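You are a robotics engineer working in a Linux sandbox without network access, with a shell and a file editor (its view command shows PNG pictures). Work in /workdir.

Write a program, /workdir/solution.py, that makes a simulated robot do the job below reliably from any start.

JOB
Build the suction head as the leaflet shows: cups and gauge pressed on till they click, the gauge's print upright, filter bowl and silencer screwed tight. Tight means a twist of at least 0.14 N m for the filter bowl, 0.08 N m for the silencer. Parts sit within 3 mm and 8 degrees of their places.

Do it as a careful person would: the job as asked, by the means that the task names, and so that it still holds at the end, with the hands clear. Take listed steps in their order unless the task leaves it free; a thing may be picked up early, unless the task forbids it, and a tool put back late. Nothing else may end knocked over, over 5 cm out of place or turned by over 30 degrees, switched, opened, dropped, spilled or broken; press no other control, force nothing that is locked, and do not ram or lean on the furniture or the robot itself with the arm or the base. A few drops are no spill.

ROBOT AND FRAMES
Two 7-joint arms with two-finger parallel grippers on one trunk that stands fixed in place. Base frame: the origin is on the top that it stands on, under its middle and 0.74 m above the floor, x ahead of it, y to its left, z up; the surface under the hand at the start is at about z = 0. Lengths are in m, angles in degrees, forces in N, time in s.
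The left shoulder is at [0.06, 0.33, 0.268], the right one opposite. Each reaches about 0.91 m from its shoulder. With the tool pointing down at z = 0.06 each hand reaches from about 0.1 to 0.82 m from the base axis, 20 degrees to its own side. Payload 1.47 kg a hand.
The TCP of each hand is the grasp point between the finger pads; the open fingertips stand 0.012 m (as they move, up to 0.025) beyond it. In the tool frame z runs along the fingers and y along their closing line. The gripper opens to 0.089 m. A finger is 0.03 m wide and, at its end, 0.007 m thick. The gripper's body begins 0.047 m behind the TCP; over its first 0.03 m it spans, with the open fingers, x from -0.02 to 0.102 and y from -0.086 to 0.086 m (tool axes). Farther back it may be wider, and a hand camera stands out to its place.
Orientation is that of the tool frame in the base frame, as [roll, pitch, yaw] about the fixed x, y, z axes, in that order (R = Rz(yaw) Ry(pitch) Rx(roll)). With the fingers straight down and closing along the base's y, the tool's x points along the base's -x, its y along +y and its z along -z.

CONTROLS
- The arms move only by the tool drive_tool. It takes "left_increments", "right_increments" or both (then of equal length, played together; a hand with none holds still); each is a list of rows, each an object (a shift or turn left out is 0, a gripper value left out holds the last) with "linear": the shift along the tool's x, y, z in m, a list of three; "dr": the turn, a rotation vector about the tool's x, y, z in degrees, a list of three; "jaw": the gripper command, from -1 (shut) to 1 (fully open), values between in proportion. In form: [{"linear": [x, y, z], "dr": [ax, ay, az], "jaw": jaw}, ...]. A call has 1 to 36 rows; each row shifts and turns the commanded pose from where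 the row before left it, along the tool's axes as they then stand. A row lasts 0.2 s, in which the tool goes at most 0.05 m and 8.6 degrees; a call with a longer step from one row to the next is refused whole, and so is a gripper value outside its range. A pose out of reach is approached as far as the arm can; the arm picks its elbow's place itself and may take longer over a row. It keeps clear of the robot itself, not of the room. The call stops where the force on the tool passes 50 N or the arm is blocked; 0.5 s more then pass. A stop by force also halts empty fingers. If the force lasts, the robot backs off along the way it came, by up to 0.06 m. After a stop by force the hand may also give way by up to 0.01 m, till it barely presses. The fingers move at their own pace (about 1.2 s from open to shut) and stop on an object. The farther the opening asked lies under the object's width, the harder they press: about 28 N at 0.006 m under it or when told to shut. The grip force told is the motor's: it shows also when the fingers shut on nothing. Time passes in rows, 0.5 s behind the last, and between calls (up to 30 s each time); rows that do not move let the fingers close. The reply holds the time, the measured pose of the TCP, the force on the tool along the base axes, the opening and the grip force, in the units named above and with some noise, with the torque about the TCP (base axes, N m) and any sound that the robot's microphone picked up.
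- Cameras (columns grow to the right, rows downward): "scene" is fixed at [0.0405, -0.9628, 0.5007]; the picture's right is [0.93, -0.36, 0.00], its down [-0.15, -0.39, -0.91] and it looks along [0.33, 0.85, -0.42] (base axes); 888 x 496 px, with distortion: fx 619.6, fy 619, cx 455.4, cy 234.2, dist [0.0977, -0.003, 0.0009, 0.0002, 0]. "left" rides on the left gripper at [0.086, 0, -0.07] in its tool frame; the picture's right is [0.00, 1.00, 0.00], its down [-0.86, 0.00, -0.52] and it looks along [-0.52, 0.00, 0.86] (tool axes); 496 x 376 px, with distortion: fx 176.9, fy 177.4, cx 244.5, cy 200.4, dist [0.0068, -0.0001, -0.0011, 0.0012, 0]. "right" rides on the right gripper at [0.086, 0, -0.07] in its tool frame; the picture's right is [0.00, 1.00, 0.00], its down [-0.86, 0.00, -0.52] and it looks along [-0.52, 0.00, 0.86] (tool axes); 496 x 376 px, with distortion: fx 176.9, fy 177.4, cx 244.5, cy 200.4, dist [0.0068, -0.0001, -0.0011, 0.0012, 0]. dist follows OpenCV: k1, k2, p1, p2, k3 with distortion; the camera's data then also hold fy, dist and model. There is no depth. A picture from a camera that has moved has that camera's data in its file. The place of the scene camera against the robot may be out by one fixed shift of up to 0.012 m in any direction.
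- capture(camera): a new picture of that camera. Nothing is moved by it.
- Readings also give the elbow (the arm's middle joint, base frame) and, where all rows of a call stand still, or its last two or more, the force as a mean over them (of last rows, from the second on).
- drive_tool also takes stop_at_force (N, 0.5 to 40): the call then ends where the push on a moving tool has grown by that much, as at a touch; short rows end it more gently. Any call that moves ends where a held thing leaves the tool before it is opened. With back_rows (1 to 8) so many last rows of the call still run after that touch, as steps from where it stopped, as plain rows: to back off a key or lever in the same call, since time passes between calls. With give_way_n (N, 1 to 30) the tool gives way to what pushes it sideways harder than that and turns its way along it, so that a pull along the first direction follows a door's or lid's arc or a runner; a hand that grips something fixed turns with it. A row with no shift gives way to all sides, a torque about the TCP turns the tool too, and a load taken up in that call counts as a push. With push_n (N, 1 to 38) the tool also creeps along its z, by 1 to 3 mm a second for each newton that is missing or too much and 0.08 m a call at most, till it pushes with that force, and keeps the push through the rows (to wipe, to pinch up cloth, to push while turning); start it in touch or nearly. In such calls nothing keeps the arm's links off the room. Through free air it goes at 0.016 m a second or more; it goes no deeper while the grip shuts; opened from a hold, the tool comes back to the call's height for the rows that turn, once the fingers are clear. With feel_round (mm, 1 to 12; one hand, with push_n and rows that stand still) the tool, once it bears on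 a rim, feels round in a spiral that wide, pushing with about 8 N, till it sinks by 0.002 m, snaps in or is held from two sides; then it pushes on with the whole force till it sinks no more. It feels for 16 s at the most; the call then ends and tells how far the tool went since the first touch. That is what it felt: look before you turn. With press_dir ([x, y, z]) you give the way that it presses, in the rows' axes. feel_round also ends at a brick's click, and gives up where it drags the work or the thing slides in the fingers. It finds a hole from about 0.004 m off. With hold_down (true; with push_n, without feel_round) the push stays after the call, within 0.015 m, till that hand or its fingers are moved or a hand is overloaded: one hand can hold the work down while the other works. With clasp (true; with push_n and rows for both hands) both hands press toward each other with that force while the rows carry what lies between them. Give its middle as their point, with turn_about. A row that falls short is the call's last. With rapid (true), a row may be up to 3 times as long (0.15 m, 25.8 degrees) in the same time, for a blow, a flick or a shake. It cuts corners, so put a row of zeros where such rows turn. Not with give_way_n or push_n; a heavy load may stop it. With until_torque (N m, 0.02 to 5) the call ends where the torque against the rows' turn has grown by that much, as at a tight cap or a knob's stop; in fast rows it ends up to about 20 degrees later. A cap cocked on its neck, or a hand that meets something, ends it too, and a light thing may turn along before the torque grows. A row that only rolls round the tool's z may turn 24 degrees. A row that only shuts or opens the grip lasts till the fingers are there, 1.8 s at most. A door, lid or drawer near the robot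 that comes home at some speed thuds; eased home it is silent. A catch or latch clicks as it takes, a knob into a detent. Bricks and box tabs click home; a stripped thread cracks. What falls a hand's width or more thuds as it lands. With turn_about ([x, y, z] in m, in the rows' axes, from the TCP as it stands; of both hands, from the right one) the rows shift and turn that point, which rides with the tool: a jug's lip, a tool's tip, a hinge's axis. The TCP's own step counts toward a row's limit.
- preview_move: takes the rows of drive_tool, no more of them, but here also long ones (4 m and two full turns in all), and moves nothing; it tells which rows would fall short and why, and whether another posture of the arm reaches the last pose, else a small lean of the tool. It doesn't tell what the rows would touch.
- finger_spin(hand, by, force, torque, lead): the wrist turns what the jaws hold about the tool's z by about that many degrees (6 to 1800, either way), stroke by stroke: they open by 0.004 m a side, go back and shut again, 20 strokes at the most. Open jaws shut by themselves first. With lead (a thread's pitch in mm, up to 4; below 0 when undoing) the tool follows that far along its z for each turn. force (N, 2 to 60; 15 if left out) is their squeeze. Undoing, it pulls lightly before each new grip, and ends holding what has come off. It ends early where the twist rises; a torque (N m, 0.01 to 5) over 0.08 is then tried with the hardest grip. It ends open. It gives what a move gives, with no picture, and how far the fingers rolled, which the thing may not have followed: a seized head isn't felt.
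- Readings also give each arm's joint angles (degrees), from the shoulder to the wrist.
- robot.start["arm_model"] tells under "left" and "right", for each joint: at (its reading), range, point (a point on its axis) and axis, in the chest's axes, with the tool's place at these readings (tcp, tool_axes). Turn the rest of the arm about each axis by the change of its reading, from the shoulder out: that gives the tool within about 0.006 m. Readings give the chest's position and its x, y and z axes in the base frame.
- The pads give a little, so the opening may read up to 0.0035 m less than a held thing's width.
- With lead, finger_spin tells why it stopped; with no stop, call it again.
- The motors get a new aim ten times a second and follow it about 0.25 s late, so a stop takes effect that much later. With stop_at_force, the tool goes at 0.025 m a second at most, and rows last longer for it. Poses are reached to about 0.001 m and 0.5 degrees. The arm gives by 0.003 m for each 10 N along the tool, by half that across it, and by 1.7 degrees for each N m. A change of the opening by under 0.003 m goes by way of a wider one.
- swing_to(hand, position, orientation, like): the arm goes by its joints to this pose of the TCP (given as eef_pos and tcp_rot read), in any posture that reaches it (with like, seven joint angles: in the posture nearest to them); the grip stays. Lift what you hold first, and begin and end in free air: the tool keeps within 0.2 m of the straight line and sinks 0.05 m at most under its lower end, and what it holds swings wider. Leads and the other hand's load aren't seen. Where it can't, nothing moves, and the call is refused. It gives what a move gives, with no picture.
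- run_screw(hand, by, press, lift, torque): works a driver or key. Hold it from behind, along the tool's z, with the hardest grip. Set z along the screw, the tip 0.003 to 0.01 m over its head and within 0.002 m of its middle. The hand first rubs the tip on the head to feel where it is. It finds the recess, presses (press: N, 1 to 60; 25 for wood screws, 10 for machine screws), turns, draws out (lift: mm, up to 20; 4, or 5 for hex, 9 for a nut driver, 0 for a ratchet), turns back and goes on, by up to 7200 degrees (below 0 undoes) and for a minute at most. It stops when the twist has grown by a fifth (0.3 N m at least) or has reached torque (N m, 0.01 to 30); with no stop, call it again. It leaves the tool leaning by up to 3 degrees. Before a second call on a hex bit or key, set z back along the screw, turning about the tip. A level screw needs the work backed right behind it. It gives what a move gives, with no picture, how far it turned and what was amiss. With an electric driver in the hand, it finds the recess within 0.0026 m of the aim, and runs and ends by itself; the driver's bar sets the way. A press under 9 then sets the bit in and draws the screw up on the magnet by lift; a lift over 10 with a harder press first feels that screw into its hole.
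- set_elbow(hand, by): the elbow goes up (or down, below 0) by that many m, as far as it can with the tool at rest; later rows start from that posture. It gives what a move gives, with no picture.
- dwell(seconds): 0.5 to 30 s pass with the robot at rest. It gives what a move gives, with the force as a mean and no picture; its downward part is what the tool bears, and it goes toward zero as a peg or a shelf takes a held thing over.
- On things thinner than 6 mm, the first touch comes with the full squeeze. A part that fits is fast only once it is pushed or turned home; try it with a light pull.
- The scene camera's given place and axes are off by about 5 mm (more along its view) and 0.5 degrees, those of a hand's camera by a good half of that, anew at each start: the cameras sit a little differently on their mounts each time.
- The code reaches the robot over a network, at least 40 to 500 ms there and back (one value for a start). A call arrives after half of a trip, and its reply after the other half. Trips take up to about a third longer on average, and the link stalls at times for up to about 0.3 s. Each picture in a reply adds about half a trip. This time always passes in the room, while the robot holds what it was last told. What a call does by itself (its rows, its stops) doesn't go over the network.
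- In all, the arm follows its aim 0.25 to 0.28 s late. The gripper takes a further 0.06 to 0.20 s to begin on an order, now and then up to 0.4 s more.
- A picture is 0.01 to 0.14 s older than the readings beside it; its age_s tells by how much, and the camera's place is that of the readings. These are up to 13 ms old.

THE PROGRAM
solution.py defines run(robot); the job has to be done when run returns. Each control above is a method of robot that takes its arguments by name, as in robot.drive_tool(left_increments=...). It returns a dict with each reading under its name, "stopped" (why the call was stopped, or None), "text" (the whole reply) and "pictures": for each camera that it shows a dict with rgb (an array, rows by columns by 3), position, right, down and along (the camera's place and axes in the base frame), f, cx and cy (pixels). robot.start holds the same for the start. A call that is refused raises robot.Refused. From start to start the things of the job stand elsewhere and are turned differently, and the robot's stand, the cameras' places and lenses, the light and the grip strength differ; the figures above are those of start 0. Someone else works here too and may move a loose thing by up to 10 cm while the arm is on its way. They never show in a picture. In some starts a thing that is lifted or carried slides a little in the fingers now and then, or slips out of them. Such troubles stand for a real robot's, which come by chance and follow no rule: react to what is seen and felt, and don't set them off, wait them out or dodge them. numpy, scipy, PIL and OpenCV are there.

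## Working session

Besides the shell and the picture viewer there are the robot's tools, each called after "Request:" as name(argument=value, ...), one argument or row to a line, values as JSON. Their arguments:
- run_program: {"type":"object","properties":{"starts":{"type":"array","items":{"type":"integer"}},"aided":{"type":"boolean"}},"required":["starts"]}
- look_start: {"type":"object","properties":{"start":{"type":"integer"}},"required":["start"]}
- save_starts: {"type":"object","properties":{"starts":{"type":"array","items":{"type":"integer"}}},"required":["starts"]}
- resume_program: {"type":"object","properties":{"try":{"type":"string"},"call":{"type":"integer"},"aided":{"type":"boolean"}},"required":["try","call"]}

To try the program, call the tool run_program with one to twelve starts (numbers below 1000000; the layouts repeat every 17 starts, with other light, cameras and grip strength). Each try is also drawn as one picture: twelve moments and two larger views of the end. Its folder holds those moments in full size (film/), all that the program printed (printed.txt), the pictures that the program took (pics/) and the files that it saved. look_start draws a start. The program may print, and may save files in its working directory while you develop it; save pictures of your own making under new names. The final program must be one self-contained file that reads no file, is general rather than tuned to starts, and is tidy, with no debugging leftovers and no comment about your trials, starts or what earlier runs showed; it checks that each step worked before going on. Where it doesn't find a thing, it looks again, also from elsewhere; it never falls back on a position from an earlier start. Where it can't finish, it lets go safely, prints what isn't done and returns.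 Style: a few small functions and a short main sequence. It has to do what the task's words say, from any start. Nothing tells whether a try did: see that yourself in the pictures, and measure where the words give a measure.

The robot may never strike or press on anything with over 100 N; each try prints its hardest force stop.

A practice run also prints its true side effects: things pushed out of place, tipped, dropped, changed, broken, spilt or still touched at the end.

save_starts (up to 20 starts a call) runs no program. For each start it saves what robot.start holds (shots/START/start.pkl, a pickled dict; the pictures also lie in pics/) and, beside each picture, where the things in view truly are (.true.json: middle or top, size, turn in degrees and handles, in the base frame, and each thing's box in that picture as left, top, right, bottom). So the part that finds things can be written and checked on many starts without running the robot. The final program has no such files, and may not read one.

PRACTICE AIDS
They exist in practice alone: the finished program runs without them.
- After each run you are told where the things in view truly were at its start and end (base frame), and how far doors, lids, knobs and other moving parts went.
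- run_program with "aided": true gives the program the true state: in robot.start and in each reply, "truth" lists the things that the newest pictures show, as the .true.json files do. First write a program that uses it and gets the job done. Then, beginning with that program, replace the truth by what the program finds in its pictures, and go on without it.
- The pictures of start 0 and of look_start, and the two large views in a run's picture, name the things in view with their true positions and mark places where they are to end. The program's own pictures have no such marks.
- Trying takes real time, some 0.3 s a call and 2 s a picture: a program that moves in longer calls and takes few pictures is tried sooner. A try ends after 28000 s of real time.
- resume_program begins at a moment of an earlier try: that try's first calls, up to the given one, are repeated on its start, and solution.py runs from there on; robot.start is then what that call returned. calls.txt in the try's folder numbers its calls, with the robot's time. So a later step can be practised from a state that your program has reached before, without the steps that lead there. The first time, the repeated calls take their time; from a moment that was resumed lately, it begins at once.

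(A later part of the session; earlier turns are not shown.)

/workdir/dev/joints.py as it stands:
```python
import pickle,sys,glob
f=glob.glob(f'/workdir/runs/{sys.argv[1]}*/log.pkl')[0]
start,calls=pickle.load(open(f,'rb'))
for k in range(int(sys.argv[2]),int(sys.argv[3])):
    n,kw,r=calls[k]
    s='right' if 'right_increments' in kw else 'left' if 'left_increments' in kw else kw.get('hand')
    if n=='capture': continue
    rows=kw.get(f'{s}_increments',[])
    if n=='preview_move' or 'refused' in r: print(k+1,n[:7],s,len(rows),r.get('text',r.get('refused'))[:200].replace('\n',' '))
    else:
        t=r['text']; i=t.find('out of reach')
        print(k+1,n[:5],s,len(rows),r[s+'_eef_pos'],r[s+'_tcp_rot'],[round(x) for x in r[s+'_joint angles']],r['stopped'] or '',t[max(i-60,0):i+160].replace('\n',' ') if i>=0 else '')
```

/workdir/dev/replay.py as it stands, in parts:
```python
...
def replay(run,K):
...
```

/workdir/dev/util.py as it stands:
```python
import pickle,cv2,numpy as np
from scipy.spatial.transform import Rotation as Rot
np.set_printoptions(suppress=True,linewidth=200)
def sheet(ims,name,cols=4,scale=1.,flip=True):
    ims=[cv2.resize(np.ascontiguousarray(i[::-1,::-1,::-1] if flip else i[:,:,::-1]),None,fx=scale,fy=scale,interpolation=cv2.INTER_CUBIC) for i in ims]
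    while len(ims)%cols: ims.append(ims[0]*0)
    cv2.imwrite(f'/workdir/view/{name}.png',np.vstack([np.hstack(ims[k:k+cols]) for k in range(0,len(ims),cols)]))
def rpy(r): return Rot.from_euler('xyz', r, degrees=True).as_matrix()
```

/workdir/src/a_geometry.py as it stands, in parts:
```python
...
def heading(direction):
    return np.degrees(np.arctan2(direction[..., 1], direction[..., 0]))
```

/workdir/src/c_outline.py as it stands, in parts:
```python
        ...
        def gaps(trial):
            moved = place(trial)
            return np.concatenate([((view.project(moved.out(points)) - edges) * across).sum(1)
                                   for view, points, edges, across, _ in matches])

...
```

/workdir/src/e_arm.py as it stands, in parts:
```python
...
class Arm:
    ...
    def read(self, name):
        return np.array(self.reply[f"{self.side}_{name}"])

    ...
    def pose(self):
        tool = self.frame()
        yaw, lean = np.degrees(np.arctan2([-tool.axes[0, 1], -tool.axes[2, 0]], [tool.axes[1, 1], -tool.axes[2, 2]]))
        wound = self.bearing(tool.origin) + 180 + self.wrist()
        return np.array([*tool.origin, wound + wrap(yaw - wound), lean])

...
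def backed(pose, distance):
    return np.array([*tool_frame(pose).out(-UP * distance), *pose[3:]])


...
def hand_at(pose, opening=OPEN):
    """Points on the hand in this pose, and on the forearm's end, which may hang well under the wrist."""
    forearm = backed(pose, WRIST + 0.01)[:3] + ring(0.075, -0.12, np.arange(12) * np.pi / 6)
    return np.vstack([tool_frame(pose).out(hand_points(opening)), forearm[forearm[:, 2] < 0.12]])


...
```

```bash
cd /workdir && cat src/j_job.py
```

```text
# ---------------------------------------------------------------- taking and setting down

PAD = np.array([0, 0, 0.012])                   # the middle of the finger pads in the tool frame
CLOSING = np.array([0, 1, 0])
TWISTS = np.arange(15, 346, 15)
LEANS = 27, 15, 0, -15, -30, -45, -63           # beyond these the camera or the wrist meets the table
NEAR, FAR = 0.18, 0.72                          # the wrist works between these distances from a shoulder


def opening(part, closing):
    return round(np.ptp(part.span(closing)) + 0.012, 3)


@lru_cache
def least_height(lean):
    """How far over a surface the hand must stay at this lean."""
    return 0.003 - tool_frame([0, 0, 0, 0, lean]).out(hand_points(0.02))[:, 2].min()


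def pose_with(point, spot, yaw, lean, level=0.0):
    """The pose that brings a point of the tool frame to a spot, or as near as the surface at that level allows."""
    x, y, z = spot - tool_frame([0, 0, 0, yaw, lean]).out(point)
    return np.array([x, y, max(z, level + least_height(round(lean))), yaw, lean])


def awkwardness(arm, table, pose, width, but=None):
    """A cost in seconds for a tight place, a strained arm or a pose like one tried before; infinite if it won't do."""
    wrist = backed(pose, WRIST)
    far = arm.distance(wrist)
    near = np.hypot(min(far, arm.other.distance(wrist)), max(wrist[2] - arm.shoulder_height, 0))
    if near < NEAR or far > FAR or (gap := table.clearance(hand_at(pose, width), but)) < 0.002:
        return np.inf
    wound = abs(arm.twist(pose) - 180)
    strain = ramp(near, NEAR + 0.04, NEAR) + ramp(far, FAR - 0.06, FAR) + 0.2 * ramp(wound, 135, 165)
    strain += 3 * ramp(pose[4], -30, -60) * ramp(wound, 45, 120)
    return max(6 - gap / 0.002, 0) ** 2 + 20 * strain + abs(pose[4]) / 10 + sum(likeness_of_poses(pose, old) for old in arm.tried)


def likeness_of_poses(poses, pose):
    return 15 * np.exp(-np.sum(((poses - pose) / [0.04, 0.04, 0.04, 30, 12]) ** 2, -1))


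def approach(arm, table, poses, costs, goal, limit=1000):
    """Go to `goal(pose)` for the cheapest of these poses that is in reach, and return that pose."""
    poses = np.array(poses)
    costs = costs + effort(arm, poses)
    for attempt in range(14):
        best = np.argmin(costs)
        if costs[best] > limit:
            break
        park(arm.other, table)
        if attempt >= 8 or arm.is_wound_up() and not arm.held:
            park(arm, table)
        if travel(arm, table, goal(poses[best]), poses[best], *way_up(poses[best])):
            arm.tried.append(poses[best])
            return poses[best]
        costs += likeness_of_poses(poses, poses[best])
        costs[best] = np.inf
    return None


def grasps(arm, part):
    """Poses that take the part from all sides, also a little off its middle; a lying one across or end to end."""
    bearing = arm.bearing(part.middle)
    twists = (heading(part.axis) - bearing + np.arange(0, 360, 90)) % 360 if part.lying else TWISTS
    for yaw, lean, offset in product(bearing + twists, LEANS, (0, -0.007, 0.007)):
        ahead, closing, _ = about_z(yaw).T
        pinch = part.frame.out(part.kind.pinch)
        pinch += offset * ahead + (part.middle - pinch) @ closing * closing
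        if part.axis[2] < 0.9 or lean > -40:
            yield pose_with(PAD, pinch, yaw, lean, part.bottom)


def rightings(held, lean):
    """Yield the hand's lean and the part's tilt for setting it down: upright if that can be, then lying, then as it is."""
    upright = heading(-held.axis[[2, 0]])
    for tilt in (0, 180, 90, -90) if held.kind.tube else (0, 90, -90):
        if abs(held.axis[1]) < 0.3 and min(LEANS) - 3 < wrap(upright - tilt) < max(LEANS) + 3:
            yield wrap(upright - tilt), tilt % 180
    yield lean, 180


def placing(held, spot, yaw, lean):
    """The pose that sets a held part down on a spot, and how far the part has yet to sink from there."""
    turned = Part(held.kind, tool_frame([0, 0, 0, yaw, lean]).carry(held.frame))
    pose = pose_with(held.middle, spot + UP * (turned.middle[2] - turned.bottom), yaw, lean)
    return pose, pose[2] + turned.bottom


def take(arm, table, part, grasp):
    """From just behind this grasp, look at the part once more and take it."""
    width = opening(part, tool_frame(grasp).axes[:, 1])
    arm.grip(width)
    view = arm.look()
    table.loose.remove(part)
    fresh = part.refit(view, (4, 2, 1.25))
    fresh.score += 0.6                          # it was expected here, and its foot may be hidden
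    table.add(fresh)
    table.notice(view)
    note("close", part.kind.name, fresh.frame.origin * 1000, fresh.axis, "score", fresh.score, "shift", (fresh.middle - part.middle) * 1000)
    fresh = next((other for other in table.loose if other.kind is part.kind and length(other.middle - part.middle) < 0.008), None)
    if fresh is None or abs(fresh.axis[2] - part.axis[2]) > 0.1 or fresh.axis @ part.axis < 0.97:
        raise Gone("the part isn't as it was seen before")
    grasp = grasp + [*(fresh.middle - part.middle), wrap(heading(fresh.axis) - heading(part.axis)) * part.lying, 0]
    if table.clearance(hand_at(grasp, width), fresh) < 0.001:
        raise Trouble("there is no room for the fingers")
    table.loose.remove(fresh)
    arm.settle(backed(grasp, 0.035), 0.0012)
    arm.move(grasp, stop_at_force=8)
    if length(arm.pose()[:3] - grasp[:3]) > 0.004:
        raise Trouble("the fingers met something")
    arm.grip(0)
    note("grasp", arm.side, grasp, "off", (arm.pose() - grasp)[:3] * 1000, "width", arm.read("width") * 1000, width * 1000 - 12)
    if not 0.016 < arm.read("width") < width - 0.007:
        arm.grip(width)
        raise Trouble("the fingers didn't get the part")
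    hold = arm.frame().regard(fresh.frame)
    hold.origin[1] -= arm.frame().into(fresh.middle)[1]
    arm.held = Part(part.kind, hold)


def let_go(arm, width):
    arm.grip(width)
    arm.withdraw()


def go_to_free_spot(arm, table, lean, tilt):
    """Carry the held part to over a spot where both hands can take it, or where this one can right it."""
    def cost(pose):
        part = Part(held.kind, tool_frame(pose).carry(held.frame))
        yaw = arm.bearing(pose) + 90 + (heading(part.axis) - arm.bearing(pose) - 90) % 180
        next_grasps = [pose_with(PAD, part.middle, yaw, lean) for lean in (min(LEANS), max(LEANS)) if tilt]
        return awkwardness(arm, table, pose, width) + sum(min(awkwardness(arm, table, grasp, width), 40) for grasp in next_grasps)

    held, spots, width = arm.held, table_spots(table), opening(arm.held, CLOSING)
    costs = length(spots[:, :2] - arm.pose()[:2]) + 20 * np.maximum(0.08 - table.gaps(spots, table.loose), 0)
    costs += sum(10 * np.maximum(abs(hand.distance(spots) - 0.44) - 0.17, 0) for hand in (arm, arm.other)[:1 if tilt else 2])
    choices = list(product(np.argsort(costs)[:120:4], TWISTS[1::2]))
    poses = [placing(held, spots[k], arm.bearing(spots[k]) + twist, lean)[0] for k, twist in choices]
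    costs = [20 * costs[k] + cost(pose) for (k, _), pose in zip(choices, poses)]
    return approach(arm, table, poses, costs, lambda pose: pose + [0, 0, 0.02, 0, 0]) is not None


def set_aside(arm, table):
    """Set the held part down on a free spot, upright if that can be."""
    for lean, tilt in rightings(arm.held, arm.pose()[4]):
        if go_to_free_spot(arm, table, lean, tilt):
            break
    else:
        raise Trouble("there is no place to set the part down")
    arm.lower(0.022, 3)
    part = Part(arm.held.kind, arm.frame().carry(arm.held.frame))
    note("aside", arm.pose(), "tilt", tilt, "bottom", part.bottom * 1000)
    let_go(arm, opening(arm.held, CLOSING))
    if tilt == 0:
        table.add(Part(part.kind, on_table(*part.middle[:2], heading(part.frame.axes[:, 0])), 1.25))
    table.notice(arm.look())


# ---------------------------------------------------------------- mounting

class Step:
    """A part's place: on which stud, how high its foot rests and must be to clear the stud (mm), and how it is fixed."""

    def __init__(self, kind, stud, rest, clear, clicks=False, torque=0.0, pitch=0.0):
        self.kind, self.clicks, self.torque, self.pitch = kind, clicks, torque, pitch
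        self.seat, self.stroke = np.array([*STUDS[stud][0], rest]) * MM, (clear - rest) * MM
        self.rim = max(0.0055, 0.3 * self.stroke * kind.tube)     # higher than this, it isn't over the stud


STEPS = [*[Step(SHORT_SLEEVE, stud, 34.5, 68) for stud in (2, 3)],
         *[Step(LONG_SLEEVE, stud, 34.5, 82) for stud in (0, 1, 4, 5)],
         *[Step(SMALL_CUP, stud, 58, 68, clicks=True) for stud in (2, 3)],
         *[Step(LARGE_CUP, stud, 72, 82, clicks=True) for stud in (0, 1, 4, 5)],
         Step(ELEMENT, 8, 44.5, 54),
         Step(BOWL, 8, 35, 78, torque=0.14, pitch=2),
         Step(SILENCER, 7, 34.5, 45, torque=0.08, pitch=1.5),
         Step(GAUGE, 6, 34.5, 46, clicks=True)]


def homes(arm, table, step, held):
    """The poses that put a held part in its place, the gauge with its print upright; none if it is held askew."""
    seat, twists = table.plate.out(step.seat), TWISTS
    if held.axis[2] > -np.cos(np.radians(6)):
        return []
    if step.kind is GAUGE:
        twists = [(heading(table.plate.axes[:, 0]) - heading(about_y(180) @ held.frame.axes[:, 0]) - arm.bearing(seat)) % 360]
    return [pose_with(held.frame.origin, seat, arm.bearing(seat) + twist, 0) for twist in twists]


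def pick(arms, table, step, part):
    """Take the part, if possible so that the hand can mount it, or else right it. Returns the arm, if one can."""
    @lru_cache
    def mounting(arm, *home):
        return awkwardness(arm, table, np.array(home), width)

    def cost(arm, grasp):
        held = Part(part.kind, tool_frame(grasp).regard(part.frame))
        lean, tilt = next(rightings(held, grasp[4]))
        aside = 30 + tilt / 2 + placing(held, np.zeros(3), 0, lean)[1] / MM
        onward = min([aside] + [mounting(arm, *home.round(3)) for home in homes(arm, table, step, held)])
        return onward + awkwardness(arm, table, grasp, opening(held, CLOSING), part) + abs(held.middle[0]) / 0.002 * (not part.lying)

    width = round(2 * part.kind.radius + 0.012, 3)
    choices = [(arm, poses := list(grasps(arm, part)), np.array([cost(arm, pose) for pose in poses])) for arm in arms]
    for arm, poses, costs in sorted(choices, key=lambda choice: choice[2].min() + 10 * choice[0].parked):
        note("plan", arm.side, part.middle * 1000, part.axis, np.round(costs.min(), 1), "of", [np.round(c[2].min(), 1) for c in choices])
        if (grasp := approach(arm, table, poses, costs, lambda pose: backed(pose, BACK))) is not None:
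            take(arm, table, part, grasp)
            return arm
    return None


def fetch(arms, table, step):
    """Take a part for this step. If it is hemmed in, take a neighbour instead, to be set aside."""
    part = find(arms, table, step.kind)
    if arm := pick(arms, table, step, part):
        return arm
    neighbours = sorted(table.loose, key=lambda other: length(other.middle - part.middle))[1:]
    if not any(pick(arms, table, step, other) for other in neighbours if length(other.middle - part.middle) < 0.09):
        table.loose.remove(part)
    raise Trouble("no hand can get at the part")


def home_cost(arm, table, home):
    return awkwardness(arm, table, home, opening(arm.held, CLOSING))


def bring(arm, table, step):
    """Carry the held part to just over its stud."""
    poses = homes(arm, table, step, arm.held)
    costs = [home_cost(arm, table, pose) for pose in poses]
    home = approach(arm, table, poses, costs, lambda pose: backed(pose, step.stroke + 0.015), 60) if poses else None
    if home is None:
        raise Trouble("the part can't be mounted as it is held")
    arm.settle(backed(home, step.stroke + 0.003), 0.0006)


def turn_print_upright(arm, table, seat, height):
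    """Read the print of the gauge that is held this high over its seat, and turn the hand until it is upright."""
    for _ in range(4):
        error = dial_yaw(arm.look(), Frame(seat + UP * height, table.plate.axes))
        note("dial", error)
        if abs(error) < 2:
            return
        yaw, lean = arm.pose()[3:]
        home = pose_with(arm.held.frame.origin, seat, yaw - error, lean)
        if abs(error) > 20 or home_cost(arm, table, home) == np.inf:
            break
        arm.settle(np.array([*home[:2], arm.pose()[2], *home[3:]]), 0.0008)
    raise Trouble("the gauge has turned in the fingers")


def is_fast(arm):
    """Whether the held part resists a light pull."""
    push = max(arm.read("contact_force")[2], 0)
    return bool(arm.lower(-0.005 - 0.0003 * push, 4 + push))


def insert(arm, step):
    """Lower the held part over its stud until it bears, feeling round if it lands on the rim."""
    def height():
        return arm.frame().out(arm.held.frame.origin)[2] - step.seat[2]

    def on_rim():
        note("at", height() * 1000, arm.heard, arm.read("contact_force"))
        return height() > step.rim and "snap" not in arm.heard

    arm.heard = ""
    arm.lower(height() + 0.004, 5)
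    if on_rim():
        arm.push(4)
    if on_rim():
        arm.push(8, feel_round=3)
    if on_rim() and not is_fast(arm):
        raise Trouble("the part doesn't go over its stud")


def press_home(arm):
    """Press until the part clicks; if no click is heard, try it with a light pull."""
    if "snap" not in arm.heard:
        arm.push(13)
    if not arm.heard.endswith("snap") and not is_fast(arm):
        raise Trouble("the part doesn't click home")


def tighten(arm, torque):
    """Turn on in small steps until the wrist measures well over this twist; returns whether it came to that."""
    arm.move(arm.pose() + [0, 0, 0, max(-110 - arm.wrist(), 0), 0])
    arm.grip(0)
    twists = []
    for _ in range(15):
        arm.drive([{"dr": [0, 0, 1.5]}] * 2 + [{}] * 2)
        twists.append(arm.read("ft_torque")[2])
        if sum(twists[-3:]) / 3 > 1.7 * torque:
            note("TIGHT", np.array(twists))
            return True
    note("LOOSE", np.array(twists))
    return False


def screw_tight(arm, step, seated):
    """Turn the part about its own axis until it is tight; if it is so too soon or never, undo it."""
    arm.push(6)
    arm.grip(opening(seated, CLOSING))
    here, rolled = arm.pose(), 0
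    arm.settle(np.array([*seated.middle[:2], *here[2:4], 0]), 0.0008)
    for by in 1260, 540, 360:
        rolled += arm.spin(by=by, torque=2 * step.torque, lead=step.pitch)["fingers rolled"]
        note("spun", rolled, arm.reply["stopped"], arm.reply.get("heard"), (arm.pose() - here)[:3] * 1000)
        if tighten(arm, step.torque):
            if rolled / 360 * step.pitch > 3:
                return
            break
    arm.spin(by=-1440, lead=-step.pitch)
    arm.held = Part(step.kind, tool_frame(here).regard(seated.frame))
    raise Trouble("the thread doesn't take")


def is_over(arm, part):
    return length(arm.pose()[:2] - part.middle[:2]) < 0.01


def fix(arm, table, step, seated):
    """Mount the held part; one that was taken on its stud may be fast there already."""
    if not (is_over(arm, seated) and is_fast(arm)):
        bring(arm, table, step)
        if step.kind is GAUGE:
            turn_print_upright(arm, table, seated.frame.origin, step.stroke + 0.003)
        insert(arm, step)
        if step.clicks:
            press_home(arm)
    if step.kind is GAUGE:
        turn_print_upright(arm, table, seated.frame.origin, 0)
    if step.torque:
        screw_tight(arm, step, seated)
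    let_go(arm, opening(seated, CLOSING))


def mount(arms, table, step):
    """Do one step; after a mishap the part is set aside or looked for, and the step is begun again."""
    seated = Part(step.kind, Frame(table.plate.out(step.seat), table.plate.axes), 1.25)
    table.upset, arms[0].tried, arms[1].tried = None, [], []
    for _ in range(16):
        try:
            for arm in arms:
                if arm.held:
                    set_aside(arm, table)
            fix(fetch(arms, table, step), table, step, seated)
            break
        except Trouble as trouble:
            note("TROUBLE", trouble)
            table.upset, reason = step.kind, trouble
            if not isinstance(trouble, Gone) and any(is_over(arm, seated) and not arm.held for arm in arms):
                table.add(seated)               # the part may have stayed on its stud
    else:
        raise Lost(reason)
    table.mounted.append(seated)
    table.wanted.remove(step.kind)


def clear_hands(arms, table):
    for arm in arms:
        with suppress(Trouble):
            if arm.held:
                set_aside(arm, table)
            park(arm, table)


def run(robot):
    arms = left, right = Arm(robot, "left"), Arm(robot, "right")
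    left.other, right.other, table = right, left, None
    try:
        table = survey(arms)
        for step in STEPS:
            note("STEP", step.kind.name, step.seat * 1000)
            mount(arms, table, step)
        print("The suction head is built.")
    except Lost as reason:
        print(f"Stopped: {reason}. Not mounted:", ", ".join(kind.name for kind in table.wanted) if table else "all parts")
    if table:
        clear_hands(arms, table)
```

```bash
cd /workdir && sed -n 80,105p runs/021_start6/notes.txt | cut -c1-260; python dev/joints.py 021_start6 278 292 | cut -c1-240; cat dev/build.sh dev/recorder.py dev/probe.py
```

```text
251 495s HEARD thud
252 497s DROPPED large cup
252 497s TROUBLE the part slipped out of the fingers
253 497s search [(array([ 184.46667594, -106.40566186,   14.85      ]), np.float64(1.0), np.float64(3.2004769205493164)), (array([ 522.71414689, -305.53373546,   14.85      ]), np.float64(1.0), np.float64(3.0660071560838498)), (array([320.97601245, 157.7866382
253 497s plan right [184.47, -106.41, 14.85] [0.0, 0.0, 1.0] 0.0 of [np.float64(0.0), np.float64(0.0)]
258 518s close large cup [184.32, -106.78, 0.0] [0.0, 0.0, 1.0] score 3.23 shift [-0.144, -0.378, 0.0]
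261 524s grasp right [0.184, -0.107, 0.03, 360.897, 0.0] off [0.277, -0.116, -0.5] width 37.3 38.0
266 531s at 7.8  [0.0, -0.3, 0.3]
267 533s at 6.6  [-0.6, -2.0, 3.7]
268 536s at -0.694 snap [0.9, -0.1, 0.5]
270 539s STEP large cup [-122.0, -35.0, 72.0]
270 539s plan right [329.7, -278.98, 15.05] [-0.37, -0.87, 0.326] 31.5 of [np.float64(53.9), np.float64(31.5)]
275 553s close large cup [335.5, -265.74, 10.21] [-0.369, -0.871, 0.326] score 3.17 shift [0.326, 0.31, -0.0]
279 560s grasp right [0.325, -0.291, 0.031, 67.039, 15.0] off [-0.41, 0.02, 1.58] width 36.4 38.0
279 560s TROUBLE the part can't be mounted as it is held
284 580s aside [0.13, -0.077, 0.034, 317.265, -55.6] tilt 0 bottom 0.722
286 583s STOPPED stopped in row 3 (right hand): the force on the tool passed its limit at 50 N (the readings are from after the stop); the commanded pose is now the measured one False
287 583s plan right [119.88, -68.57, 14.85] [0.0, 0.0, 1.0] 0.0 of [np.float64(0.0), np.float64(0.0)]
292 596s close large cup [119.85, -68.9, 0.0] [0.0, 0.0, 1.0] score 3.45 shift [-0.026, -0.322, 0.0]
295 602s grasp right [0.12, -0.069, 0.03, 272.099, 0.0] off [0.05, 1.1, -0.2] width 37.3 38.0
301 611s at 0.102 snap [0.6, -0.6, -0.5]
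301 611s at 0.102 snap [0.6, -0.6, -0.5]
301 611s at 0.102 snap [0.6, -0.6, -0.5]
303 614s STEP large cup [12.0, 35.0, 72.0]
303 614s plan right [522.71, -305.53, 14.85] [0.0, 0.0, 1.0] 0.0 of [np.float64(67.3), np.float64(0.0)]
307 622s close large cup [522.58, -305.22, 0.0] [0.0, 0.0, 1.0] score 3.56 shift [-0.132, 0.31, 0.0]
279 drive right 1 [0.3245, -0.2907, 0.0326] [-179.9, 15.4, -113.0] [32, -17, -31, 175, 22, 14, 93]  
280 drive right 4 [0.3148, -0.3093, 0.1729] [-180.0, 15.4, -113.1] [8, -49, -15, 167, 4, 56, 109]  
281 preview right 36 every row is in reach
282 drive right 36 [0.2841, -0.2747, 0.1765] [179.9, 0.3, 45.2] [48, -57, -31, 163, -27, 72, -6]  
283 drive right 32 [0.1297, -0.0788, 0.0544] [-179.8, -55.6, 137.0] [111, -60, -108, 171, -26, 30, -98]  
284 drive right 4 [0.13, -0.077, 0.0338] [-179.8, -55.6, 137.1] [117, -59, -115, 169, -27, 26, -100] stopped in row 4 (right hand): the force on the tool changed by as much as was asked; the commanded pose now lies on the row's line, as far
285 drive right 1 [0.13, -0.0771, 0.0338] [-179.8, -55.6, 137.1] [117, -59, -115, 169, -27, 26, -100]  
286 drive right 5 [0.1567, -0.1037, 0.0602] [179.7, -55.4, 137.8] [102, -60, -104, 168, -24, 40, -101] stopped in row 3 (right hand): the force on the tool passed its limit at 50 N (the readings are from after the stop); the commanded pose 
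288 drive right 4 [0.2018, -0.1443, 0.1733] [-180.0, -55.1, 137.5] [83, -68, -76, 160, -11, 68, -95]  
289 preview right 25 every row is in reach
290 drive right 30 [0.1199, -0.0718, 0.1064] [-179.7, 0.1, 92.3] [85, -31, -9, 167, -6, 44, -11]  
291 drive right 1 [0.1198, -0.072, 0.106] [-179.7, 0.0, 92.2] [85, -31, -9, 167, -6, 44, -11]  
cd /workdir && cat src/[a-z]_*.py dev/recorder.py > solution.py && python -c "import solution" && wc -l solution.py


_run, _rec, _notes = run, None, []


def note(*items):
    def text(x):
        if isinstance(x, (np.ndarray, np.floating, float)):
            x = np.asarray(x, float)
            return str(np.round(x, 2 if abs(x).max() > 1 and x.size != 5 else 3).tolist())
        return str(x)
    _notes.append(f"{len(_rec.calls) if _rec else 0} {_rec.clock if _rec else 0:.0f}s " + " ".join(map(text, items)))


class _Recorder:
    def __init__(self, robot):
        self._robot, self.start, self.Refused, self.calls, self.clock = robot, robot.start, robot.Refused, [], 0

    def __getattr__(self, name):
        def call(**kw):
            try:
                reply = getattr(self._robot, name)(**kw)
            except self.Refused as e:
                self.calls.append((name, kw, {"refused": str(e)}))
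                note("REFUSED", name, str(e)[:150])
                raise
            self.calls.append((name, kw, reply))
            self.clock = reply.get("clock", self.clock)
            if name == "drive_tool" and (reply["stopped"] and len(kw) == 1 or "out of reach" in reply["text"]):
                note("STOPPED", reply["stopped"], "out of reach" in reply["text"])
            if name == "swing_to" and (reply["stopped"] or abs(np.subtract(kw["like"], reply[kw["hand"] + "_joint angles"])).max() > 30):
                note("STOPPED swing", reply["stopped"], reply[kw["hand"] + "_joint angles"])
            if reply.get("heard") not in (None, "snap"):
                note("HEARD", reply["heard"])
            return reply
        return call


def run(robot):
    import pickle
    global _rec
    _rec = _Recorder(robot)
    try:
        _run(_rec)
    finally:
        pickle.dump((robot.start, _rec.calls), open("log.pkl", "wb"))
        open("notes.txt", "w").write("\n".join(_notes) + "\n")


# dev only: a twist test of the screwed parts, and mishaps on purpose
import random
_bring = bring
_rng = random.Random()
_dropped = {}


def bring(arm, table, step):
    if not _dropped:
        _rng.seed(int(abs(arm.robot.start["left_eef_pos"][0]) * 1e4) + 1)
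        _dropped.update({kind: 1 for kind in _rng.sample([SHORT_SLEEVE, LONG_SLEEVE, SMALL_CUP, LARGE_CUP, ELEMENT, BOWL, SILENCER, GAUGE], 4)})
    if _dropped.get(step.kind) and homes(arm, table, step, arm.held):
        _dropped[step.kind] = 0
        arm.withdraw()
        here = arm.pose()
        goal = np.array([*(here[:2] + _rng.uniform(0, 0.4) * (table.plate.out(step.seat)[:2] - here[:2])), CARRY, here[3], 0])
        travel(arm, table, goal)
        width = float(arm.read("width"))
        held, arm.held = arm.held, None
        rows = [{"linear": [_rng.uniform(-0.01, 0.01), _rng.uniform(-0.01, 0.01), 0], "dr": [0, _rng.uniform(-3, 3), 0], "jaw": 2 * (width + 0.006) / OPEN - 1}] * 4
        arm.drive(rows)
        arm.grip(0)
        note("DROPPED", step.kind.name)
        raise Trouble("the part slipped out of the fingers")
    _bring(arm, table, step)
```

```bash
cd /workdir && python - <<'E'
import pickle,numpy as np
start,calls=pickle.load(open('runs/021_start6/log.pkl','rb'))
for k in range(281,289):
    n,kw,r=calls[k]
    print(k+1,n,{a:r[a] for a in r if a.startswith('right_') and a not in('right_joint angles',)}, r.get('stopped'))
print(calls[285][2]['text'])
E
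grep calibrated runs/021_start6/notes.txt; ls runs/021_start6 runs/021_start6/pics | head -80
```

```text
282 drive_tool {'right_eef_pos': [0.2841, -0.2747, 0.1765], 'right_tcp_rot': [179.9, 0.3, 45.2], 'right_contact_force': [-0.2, -0.4, -0.8], 'right_ft_torque': [0.03, -0.01, -0.01], 'right_width': 0.0364, 'right_grip_force': 26.0, 'right_elbow': [-0.0619, -0.5147, 0.4645]} None
283 drive_tool {'right_eef_pos': [0.1297, -0.0788, 0.0544], 'right_tcp_rot': [-179.8, -55.6, 137.0], 'right_contact_force': [-0.6, -1.2, 0.1], 'right_ft_torque': [0.01, 0.0, -0.01], 'right_width': 0.0364, 'right_grip_force': 26.2, 'right_elbow': [0.2026, -0.5554, 0.4005]} None
284 drive_tool {'right_eef_pos': [0.13, -0.077, 0.0338], 'right_tcp_rot': [-179.8, -55.6, 137.1], 'right_contact_force': [-0.3, 0.3, 2.1], 'right_ft_torque': [0.02, 0.01, 0.02], 'right_width': 0.0364, 'right_grip_force': 25.6, 'right_elbow': [0.2184, -0.5414, 0.4]} stopped in row 4 (right hand): the force on the tool changed by as much as was asked; the commanded pose now lies on the row's line, as far along as the tool got
285 drive_tool {'right_eef_pos': [0.13, -0.0771, 0.0338], 'right_tcp_rot': [-179.8, -55.6, 137.1], 'right_contact_force': [0.4, -0.4, -0.4], 'right_mean force': [0.04, -0.03, 0.5], 'right_ft_torque': [0.01, 0.01, -0.01], 'right_width': 0.0507, 'right_grip_force': 0.1, 'right_elbow': [0.2184, -0.5414, 0.4]} None
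286 drive_tool {'right_eef_pos': [0.1567, -0.1037, 0.0602], 'right_tcp_rot': [179.7, -55.4, 137.8], 'right_contact_force': [0.1, 0.0, 0.2], 'right_ft_torque': [0.02, 0.0, 0.02], 'right_width': 0.0507, 'right_grip_force': 0.1, 'right_elbow': [0.1671, -0.575, 0.402]} stopped in row 3 (right hand): the force on the tool passed its limit at 50 N (the readings are from after the stop); the commanded pose is now the measured one
287 capture {} None
288 drive_tool {'right_eef_pos': [0.2018, -0.1443, 0.1733], 'right_tcp_rot': [-180.0, -55.1, 137.5], 'right_contact_force': [-0.2, 0.1, 0.4], 'right_ft_torque': [0.0, 0.03, 0.0], 'right_width': 0.0507, 'right_grip_force': 0.1, 'right_elbow': [0.0782, -0.6004, 0.3889]} None
289 preview_move {} None
clock: 583.0
left_eef_pos: [0.1606, 0.6973, 0.3553]
left_tcp_rot: [-179.5, 0.4, 0.0]
left_contact_force: [0.2, 0.3, -0.8]
left_ft_torque: [0.03, 0.01, 0.01]
left_width: 0.0419
left_grip_force: 0.0
left_joint angles: [-70.7, -19.0, -3.0, 115.3, -1.5, 83.3, -73.3]
left_elbow: [0.041, 0.2876, 0.5616]
right_eef_pos: [0.1567, -0.1037, 0.0602]
right_tcp_rot: [179.7, -55.4, 137.8]
right_contact_force: [0.1, 0.0, 0.2]
right_ft_torque: [0.02, 0.0, 0.02]
right_width: 0.0507
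right_grip_force: 0.1
right_joint angles: [102.5, -60.2, -104.4, 167.9, -24.5, 40.5, -101.0]
right_elbow: [0.1671, -0.575, 0.402]
right joints allow a turn about the tool's z of: [330.0, -100.0]
chest position: [-0.0, 0.0002, 0.2679]
chest axes: [[1.0, -0.0001, 0.0], [0.0001, 1.0, 0.0], [0.0, 0.0, 1.0]]
stops so far: 1, the hardest at 50 N
stopped in row 3 (right hand): the force on the tool passed its limit at 50 N (the readings are from after the stop); the commanded pose is now the measured one
62 110s calibrated [0.27, -0.07, -90.07] [0.28, -0.67, -1.07, -1.05, -2.04, -4.73, -3.13, 0.99, -2.12, 2.82, -4.52, -2.18] 0.842
runs/021_start6:
calls.txt
film
film.png
log.pkl
notes.txt
pics
printed.txt
solution.py

runs/021_start6/pics:
000_left.json
000_left.png
000_right.json
000_right.png
000_scene.json
000_scene.png
001_left.json
001_left.png
002_right.json
002_right.png
010_left.json
010_left.png
014_left.json
014_left.png
018_left.json
018_left.png
021_left.json
021_left.png
025_left.json
025_left.png
028_left.json
028_left.png
032_left.json
032_left.png
035_left.json
035_left.png
040_left.json
040_left.png
048_right.json
048_right.png
052_right.json
052_right.png
056_right.json
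056_right.png
059_right.json
059_right.png
063_right.json
063_right.png
067_right.json
067_right.png
071_right.json
071_right.png
075_right.json
075_right.png
078_right.json
078_right.png
084_right.json
084_right.png
095_right.json
095_right.png
102_right.json
102_right.png
119_right.json
119_right.png
140_right.json
140_right.png
156_right.json
156_right.png
172_right.json
172_right.png
194_left.json
194_left.png
210_left.json
210_left.png
221_left.json
221_left.png
225_left.json
225_left.png
247_right.json
```

```bash
cd /workdir && cat dev/replay.py dev/ed.py; cd dev && python - <<'E'
from replay import *
r=replay('021_start6',286)
print(type(r), len(r))
E
```

```text
"""replay RUN K: feed the logged replies to that run's own program up to call K; gives its arms and table"""
import pickle,importlib.util,sys,os
class Stop(BaseException): pass
def replay(run,K):
    start,calls=pickle.load(open(f'/workdir/runs/{run}/log.pkl','rb'))
    spec=importlib.util.spec_from_file_location('old',f'/workdir/runs/{run}/solution.py'); m=importlib.util.module_from_spec(spec); spec.loader.exec_module(m)
    class R:
        class Refused(Exception): pass
        k=0
        def __getattr__(s,name):
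            def f(**kw):
                if R.k>=K: raise Stop
                n,_,r=calls[R.k]; R.k+=1
                assert n==name,(R.k,n,name)
                if 'refused' in r: raise R.Refused(r['refused'])
                return r
            return f
    R.start=start; got={}
    _m=m.mount
    def mount(arms,table,step): got.update(arms=arms,table=table,step=step); _m(arms,table,step)
    m.mount=mount
    try: m._run(R())
    except Stop: pass
    return m,got
def sub(p,a,b):
    p='/workdir/src/'+p; s=open(p).read(); assert s.count(a)==1,(p,a,s.count(a)); open(p,'w').write(s.replace(a,b))
def between(p,a,b,new):
    p='/workdir/src/'+p; s=open(p).read(); i=s.index(a); j=s.index(b,i) if b else len(s); open(p,'w').write(s[:i]+new+s[j:])
<class 'tuple'> 2
```

```bash
cd /workdir/dev && python - <<'E'
from replay import *
import numpy as np
m,g=replay('021_start6',285)
t=g['table']; arm=g['arms'][1]
p=arm.pose(); print(p, [(x.kind.name,(x.middle*1000).round(),round(x.top,3)) for x in t.mounted])
for d in np.arange(0,0.08,0.01):
    pts=m.hand_at(m.backed(p,d),0.051); gaps=t.gaps(pts,t.mounted+t.loose); print(round(d,3), round(gaps.min()*1000,1), pts[gaps.argmin()].round(3))
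E
```

```text
[ 1.30000000e-01 -7.71000000e-02  3.38000000e-02  3.17265023e+02
 -5.56001627e+01] [('short sleeve', array([305., -14.,  46.]), np.float64(0.058)), ('short sleeve', array([235., -14.,  46.]), np.float64(0.058)), ('long sleeve', array([305.,  53.,  53.]), np.float64(0.072)), ('long sleeve', array([235.,  53.,  53.]), np.float64(0.072)), ('long sleeve', array([305., -81.,  53.]), np.float64(0.072)), ('long sleeve', array([235., -81.,  53.]), np.float64(0.072)), ('small cup', array([305., -14.,  73.]), np.float64(0.088)), ('small cup', array([235., -14.,  73.]), np.float64(0.088)), ('large cup', array([305.,  53.,  87.]), np.float64(0.102))]
0.0 8.1 [ 0.227 -0.099  0.044]
0.01 7.0 [ 0.223 -0.095  0.071]
0.02 4.5 [ 0.22  -0.078  0.055]
0.03 -3.1 [ 0.228 -0.078  0.065]
0.04 -6.8 [ 0.231 -0.081  0.068]
0.05 -6.8 [ 0.231 -0.081  0.068]
0.06 -2.6 [ 0.235 -0.085  0.078]
0.07 5.0 [ 0.241 -0.09   0.083]
```

```bash
cd /workdir && python dev/brief.py 021 | grep -n -E "^021|STOPPED" | cut -c1-200; grep -h STOPPED runs/021_*/notes.txt | cut -c1-300; grep -E "^(calib|62|5[01][0-9]|52[0-9]) " runs/021_start13/notes.txt | cut -c1-250; python dev/joints.py 021_start13 512 524 | cut -c1-240
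```

```text
1:021_start0 
8:021_start1 
16:021_start13 
25:  496 silencer: SLIP@508 lie90 regrasp@516 STOPPED stopped in row 32 (left hand): the arm was blocked (forearm on something@519 aside0/17 TIGHT [0.02, 0.04, 0.04, -0.01, -0.03, 0.05, 0.05, -0.01, 0
27:021_start16 
33:021_start2 
39:021_start3 
48:021_start6 
56:021_start7 
106 224s STOPPED stopped in row 16 (right hand): the held thing left the tool; the commanded pose is now the measured one False
284 531s STOPPED stopped in row 9 (right hand): the held thing left the tool; the commanded pose is now the measured one False
280 471s STOPPED stopped in row 3 (right hand): the held thing left the tool; the commanded pose is now the measured one False
264 539s STOPPED None True
519 1114s STOPPED stopped in row 32 (left hand): the arm was blocked (forearm on something outside); the commanded pose is now the measured one False
578 1284s STOPPED None True
579 1286s STOPPED None True
580 1298s STOPPED None True
328 585s STOPPED None True
336 596s STOPPED None True
344 607s STOPPED None True
352 622s STOPPED None True
360 633s STOPPED None True
368 645s STOPPED None True
376 657s STOPPED None True
286 583s STOPPED stopped in row 3 (right hand): the force on the tool passed its limit at 50 N (the readings are from after the stop); the commanded pose is now the measured one False
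500 1075s close silencer [277.43, -131.98, 0.0] [0.0, 0.0, 1.0] score 2.44 shift [-0.032, 0.879, 0.0]
503 1080s grasp left [0.277, -0.132, 0.048, 115.165, 0.0] off [-0.429, 0.177, -0.1] width 21.2 22.0
507 1086s HEARD thud, thud
508 1087s DROPPED silencer
508 1087s TROUBLE the part slipped out of the fingers
509 1087s search [(array([ 133.11078919, -151.45698104,   11.        ]), np.float64(2.2204460492503128e-16), np.float64(1.5926059810786934))]
509 1087s plan left [133.11, -151.46, 11.0] [0.763, 0.646, 0.0] 32.7 of [np.float64(32.7), np.float64(32.7)]
513 1097s close silencer [114.93, -167.43, 11.0] [0.764, 0.645, 0.0] score 2.38 shift [-1.18, -1.61, 0.0]
516 1103s grasp left [0.152, -0.136, 0.032, 220.199, 27.0] off [0.572, -0.154, -0.777] width 21.5 22.0
516 1103s TROUBLE the part can't be mounted as it is held
519 1114s STOPPED stopped in row 32 (left hand): the arm was blocked (forearm on something outside); the commanded pose is now the measured one False
520 1116s aside [0.28, -0.174, 0.066, 114.267, -62.9] tilt 0 bottom 17.18
523 1120s plan left [288.22, -192.82, 22.25] [0.0, -0.0, 1.0] 0.0 of [np.float64(0.0), np.float64(0.0)]
527 1130s close silencer [283.64, -194.08, 0.0] [0.0, 0.0, 1.0] score 2.61 shift [-4.58, -1.26, 0.0]
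514 drive left 1 [0.1639, -0.1249, 0.0635] [-179.5, 27.2, 40.1] [41, 14, 29, 135, 41, 30, 74]  
515 drive left 1 [0.1522, -0.1365, 0.0313] [179.7, 27.2, 40.3] [43, 21, 30, 134, 42, 22, 72]  
516 drive left 1 [0.1525, -0.1363, 0.0313] [179.7, 27.2, 40.3] [43, 21, 30, 134, 42, 22, 72]  
517 drive left 4 [0.1771, -0.1138, 0.1772] [179.7, 27.1, 40.3] [38, -3, 28, 133, 38, 48, 80]  
518 preview left 25 every row is in reach
519 drive left 32 [0.2811, -0.1741, 0.0854] [-179.5, -62.7, -66.1] [79, 37, -13, 143, -2, -62, 9] stopped in row 32 (left hand): the arm was blocked (forearm on something outside); the commanded pose is now the measured one 
520 drive left 4 [0.2798, -0.1743, 0.066] [-179.7, -62.9, -66.0] [78, 42, -12, 141, -1, -65, 9]  
521 drive left 1 [0.2793, -0.1749, 0.0669] [-180.0, -63.1, -65.8] [78, 42, -12, 141, -1, -65, 9]  
522 drive left 4 [0.2539, -0.1145, 0.1728] [-179.7, -62.8, -66.0] [80, 11, -14, 161, 0, -55, 3]  
524 preview left 16 every row is in reach
```

```bash
cd /workdir/dev && cat fk.py | head -40; python - <<'E'
from replay import *
import numpy as np,pickle
m,g=replay('021_start13',519)
t=g['table']; arm=g['arms'][0]
print(t.plate.origin, m.heading(t.plate.axes[:,0]))
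p=arm.pose(); print(p, [(x.kind.name,(x.middle*1000).round(),round(x.top,3)) for x in t.mounted])
print('wrist',m.backed(p,0.25),'elbow',arm.read('elbow'))
pts=m.hand_at(p,0.034); gaps=t.gaps(pts,t.mounted+t.loose); print(round(gaps.min()*1000,1), pts[gaps.argmin()].round(3), pts[-12:].round(3))
start,calls=pickle.load(open('../runs/021_start13/log.pkl','rb'))
for k in (518,519,520,521): print(calls[k][2]['left_elbow'],calls[k][2]['left_eef_pos'],calls[k][2]['left_contact_force'], calls[k][2]['text'][-200:])
E
tail -30 ../runs/021_start13/printed.txt
```

```text
from util import *
import sys
def fk(s,side,q):
    m=s['arm_model'][side]; P=np.array(m['point']+[m['tcp']]); A=np.array(m['axis'])
    for j in range(7):
        R=Rot.from_rotvec(A[j]*np.radians(q[j]-m['at'][j])).as_matrix()
        P[j+1:]=(P[j+1:]-P[j])@R.T+P[j]; A[j+1:]=A[j+1:]@R.T
    return P+[0,0,.2681]
if __name__=='__main__':
    s,calls=pickle.load(open(f'/workdir/runs/{sys.argv[1]}/log.pkl','rb'))
    print(s['arm_model']['left']['range'])
    for i in map(int,sys.argv[2:]):
        n,kw,r=calls[i-1]; side='left' if 'left_increments' in kw else 'right'
        print(i,np.round(fk(s,side,r[side+'_joint angles']),3).tolist(),r[side+'_elbow'])
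[0.31990322 0.08042343 0.        ] -89.98362184313082
[ 2.81100000e-01 -1.74100000e-01  8.54000000e-02  1.14344311e+02
 -6.27008892e+01] [('short sleeve', array([355., 135.,  46.]), np.float64(0.058)), ('short sleeve', array([285., 135.,  46.]), np.float64(0.058)), ('long sleeve', array([355., 202.,  53.]), np.float64(0.072)), ('long sleeve', array([285., 202.,  53.]), np.float64(0.072)), ('long sleeve', array([355.,  68.,  53.]), np.float64(0.072)), ('long sleeve', array([285.,  68.,  53.]), np.float64(0.072)), ('small cup', array([355., 135.,  73.]), np.float64(0.088)), ('small cup', array([285., 135.,  73.]), np.float64(0.088)), ('large cup', array([355., 202.,  87.]), np.float64(0.102)), ('large cup', array([285., 202.,  87.]), np.float64(0.102)), ('large cup', array([355.,  68.,  87.]), np.float64(0.102)), ('large cup', array([285.,  68.,  87.]), np.float64(0.102)), ('filter element', array([348.,  -2.,  61.]), np.float64(0.078)), ('filter bowl', array([348.,  -2.,  61.]), np.float64(0.087))]
wrist [ 1.89523020e-01  2.83030235e-02  2.00058941e-01  1.14344311e+02
 -6.27008892e+01] elbow [0.1141 0.1195 0.4739]
15.6 [0.251 0.074 0.085] [[ 0.261  0.036  0.085]
 [ 0.251  0.074  0.085]
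 [ 0.223  0.101  0.085]
 [ 0.186  0.111  0.085]
 [ 0.148  0.101  0.085]
 [ 0.121  0.074  0.085]
 [ 0.111  0.036  0.085]
 [ 0.121 -0.001  0.085]
 [ 0.148 -0.029  0.085]
 [ 0.186 -0.039  0.085]
 [ 0.223 -0.029  0.085]
 [ 0.251 -0.001  0.085]]
[0.1141, 0.1195, 0.4739] [0.2811, -0.1741, 0.0854] [0.1, -0.4, 0.7]  axes: [[1.0, 0.0, 0.0], [0.0, 1.0, 0.0], [0.0, 0.0, 1.0]]
stops so far: 1
stopped in row 32 (left hand): the arm was blocked (forearm on something outside); the commanded pose is now the measured one
[0.118, 0.1034, 0.453] [0.2798, -0.1743, 0.066] [0.4, -0.2, 0.0] omething, up to 35 N
chest position: [-0.0, -0.0, 0.2679]
chest axes: [[1.0, 0.0, 0.0003], [0.0, 1.0, 0.0001], [-0.0003, -0.0001, 1.0]]
hardest press of base, trunk or arm so far: 35 N
stops so far: 1
[0.1171, 0.1031, 0.4498] [0.2793, -0.1749, 0.0669] [0.5, -0.6, 0.2] omething, up to 53 N
chest position: [-0.0, -0.0, 0.2679]
chest axes: [[1.0, 0.0, 0.0005], [0.0, 1.0, 0.0001], [-0.0005, -0.0001, 1.0]]
hardest press of base, trunk or arm so far: 53 N
stops so far: 1
[0.0886, 0.2278, 0.5466] [0.2539, -0.1145, 0.1728] [0.0, 0.4, 0.8] m leant on something, up to 53 N
chest position: [0.0001, -0.0, 0.2679]
chest axes: [[1.0, 0.0, 0.0], [0.0, 1.0, 0.0], [0.0, 0.0, 1.0]]
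hardest press of base, trunk or arm so far: 53 N
stops so far: 1
The suction head is built.
```

```bash
cd /workdir/dev && python fk.py 021_start13 519 520 521 522; python - <<'E'
import pickle
start,calls=pickle.load(open('../runs/021_start13/log.pkl','rb'))
for k in (518,519,520,521): print(calls[k][2]['text'][-520:],'\n')
print(start['arm_model']['left'])
E
grep -l "leant" ../runs/*/calls.txt | head; for r in ../runs/02*; do python - "$r" <<'E'
import pickle,sys,re
start,calls=pickle.load(open(sys.argv[1]+'/log.pkl','rb'))
t=[c[2].get('text','') for c in calls]
k=[i+1 for i,x in enumerate(t) if 'leant' in x]
print(sys.argv[1],k)
E
done
```

```text
[[-175.0, 175.0], [-116.0, 118.0], [-175.0, 175.0], [-3.0, 181.0], [-175.0, 175.0], [-95.0, 178.0], [-175.0, 175.0]]
519 [[0.06, 0.33, 0.268], [0.06, 0.33, 0.268], [0.094, 0.157, 0.502], [0.114, 0.119, 0.471], [0.187, 0.062, 0.132], [0.187, 0.062, 0.132], [0.226, -0.053, 0.155], [0.281, -0.174, 0.086]] [0.1141, 0.1195, 0.4739]
520 [[0.06, 0.33, 0.268], [0.06, 0.33, 0.268], [0.099, 0.14, 0.488], [0.117, 0.104, 0.454], [0.186, 0.062, 0.112], [0.186, 0.062, 0.112], [0.225, -0.053, 0.134], [0.28, -0.174, 0.066]] [0.118, 0.1034, 0.453]
521 [[0.06, 0.33, 0.268], [0.06, 0.33, 0.268], [0.099, 0.14, 0.488], [0.118, 0.104, 0.454], [0.186, 0.062, 0.112], [0.186, 0.062, 0.112], [0.224, -0.053, 0.135], [0.279, -0.175, 0.067]] [0.1171, 0.1031, 0.4498]
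522 [[0.06, 0.33, 0.268], [0.06, 0.33, 0.268], [0.07, 0.275, 0.556], [0.09, 0.228, 0.546], [0.153, 0.119, 0.218], [0.153, 0.119, 0.218], [0.199, 0.007, 0.242], [0.254, -0.115, 0.173]] [0.0886, 0.2278, 0.5466]
.03, -0.01, -0.01]
right_width: 0.0347
right_grip_force: 0.1
right_joint angles: [-75.3, -19.1, 0.0, 116.4, 0.2, 82.8, 29.9]
right_elbow: [0.0503, -0.2866, 0.5615]
left joints allow a turn about the tool's z of: [140.0, -290.0]
the left forearm leant on something, up to 42 N
chest position: [0.0001, -0.0, 0.2679]
chest axes: [[1.0, 0.0, 0.0], [0.0, 1.0, 0.0], [0.0, 0.0, 1.0]]
stops so far: 1
stopped in row 32 (left hand): the arm was blocked (forearm on something outside); the commanded pose is now the measured one 

105.2]
right_contact_force: [-0.4, 0.0, -0.8]
right_ft_torque: [-0.01, -0.02, 0.01]
right_width: 0.0347
right_grip_force: 0.1
right_joint angles: [-75.3, -19.1, 0.0, 116.4, 0.1, 82.8, 29.9]
right_elbow: [0.0503, -0.2866, 0.5615]
left joints allow a turn about the tool's z of: [110.0, -290.0]
the left forearm leant on something, up to 35 N
chest position: [-0.0, -0.0, 0.2679]
chest axes: [[1.0, 0.0, 0.0003], [0.0, 1.0, 0.0001], [-0.0003, -0.0001, 1.0]]
hardest press of base, trunk or arm so far: 35 N
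stops so far: 1 

.5, -0.1]
right_mean force: [-0.4, 0.14, -0.05]
right_ft_torque: [0.02, 0.0, -0.01]
right_width: 0.0347
right_grip_force: 0.1
right_joint angles: [-75.3, -19.1, 0.0, 116.4, 0.1, 82.8, 29.9]
right_elbow: [0.0503, -0.2866, 0.5615]
left joints allow a turn about the tool's z of: [110.0, -290.0]
the left forearm leant on something, up to 53 N
chest position: [-0.0, -0.0, 0.2679]
chest axes: [[1.0, 0.0, 0.0005], [0.0, 1.0, 0.0001], [-0.0005, -0.0001, 1.0]]
hardest press of base, trunk or arm so far: 53 N
stops so far: 1 

179.9, 0.1, -105.2]
right_contact_force: [-0.4, 0.1, 0.1]
right_ft_torque: [-0.03, -0.03, 0.01]
right_width: 0.0347
right_grip_force: 0.2
right_joint angles: [-75.3, -19.1, 0.0, 116.4, 0.1, 82.8, 29.9]
right_elbow: [0.0503, -0.2866, 0.5615]
left joints allow a turn about the tool's z of: [250.0, -180.0]
the left forearm leant on something, up to 53 N
chest position: [0.0001, -0.0, 0.2679]
chest axes: [[1.0, 0.0, 0.0], [0.0, 1.0, 0.0], [0.0, 0.0, 1.0]]
hardest press of base, trunk or arm so far: 53 N
stops so far: 1 

{'at': [68.96, -33.37, -49.55, 128.24, -25.5, 76.34, -148.97], 'range': [[-175.0, 175.0], [-116.0, 118.0], [-175.0, 175.0], [-3.0, 181.0], [-175.0, 175.0], [-95.0, 178.0], [-175.0, 175.0]], 'point': [[0.06, 0.33, 0.0], [0.06, 0.33, 0.0], [0.0022, 0.4804, 0.2447], [0.0496, 0.4682, 0.2635], [0.3663, 0.3169, 0.2504], [0.3663, 0.3169, 0.2504], [0.4314, 0.2777, 0.1533]], 'axis': [[0.0, 0.0, -1.0], [0.9333, 0.359, 0.0], [0.1974, -0.5133, -0.8352], [0.3775, 0.8261, -0.4185], [-0.8328, 0.5004, 0.2366], [0.515, 0.8572, -0.0003], [0.0005, 0.0, 1.0]], 'slides': [False, False, False, False, False, False, False], 'tcp': [0.4313, 0.2777, 0.0035], 'tool_axes': [[-1.0, -0.0006, 0.0005], [-0.0006, 1.0, 0.0], [-0.0005, 0.0, -1.0]]}
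../runs/020_start1 []
../runs/020_start10 []
../runs/020_start11 []
../runs/020_start13 []
../runs/020_start15 []
../runs/020_start4 []
../runs/020_start5 []
../runs/020_start9 []
../runs/021_start0 []
../runs/021_start1 []
../runs/021_start13 [519, 520, 521, 522]
../runs/021_start16 []
../runs/021_start2 []
../runs/021_start3 []
../runs/021_start6 []
../runs/021_start7 []
```

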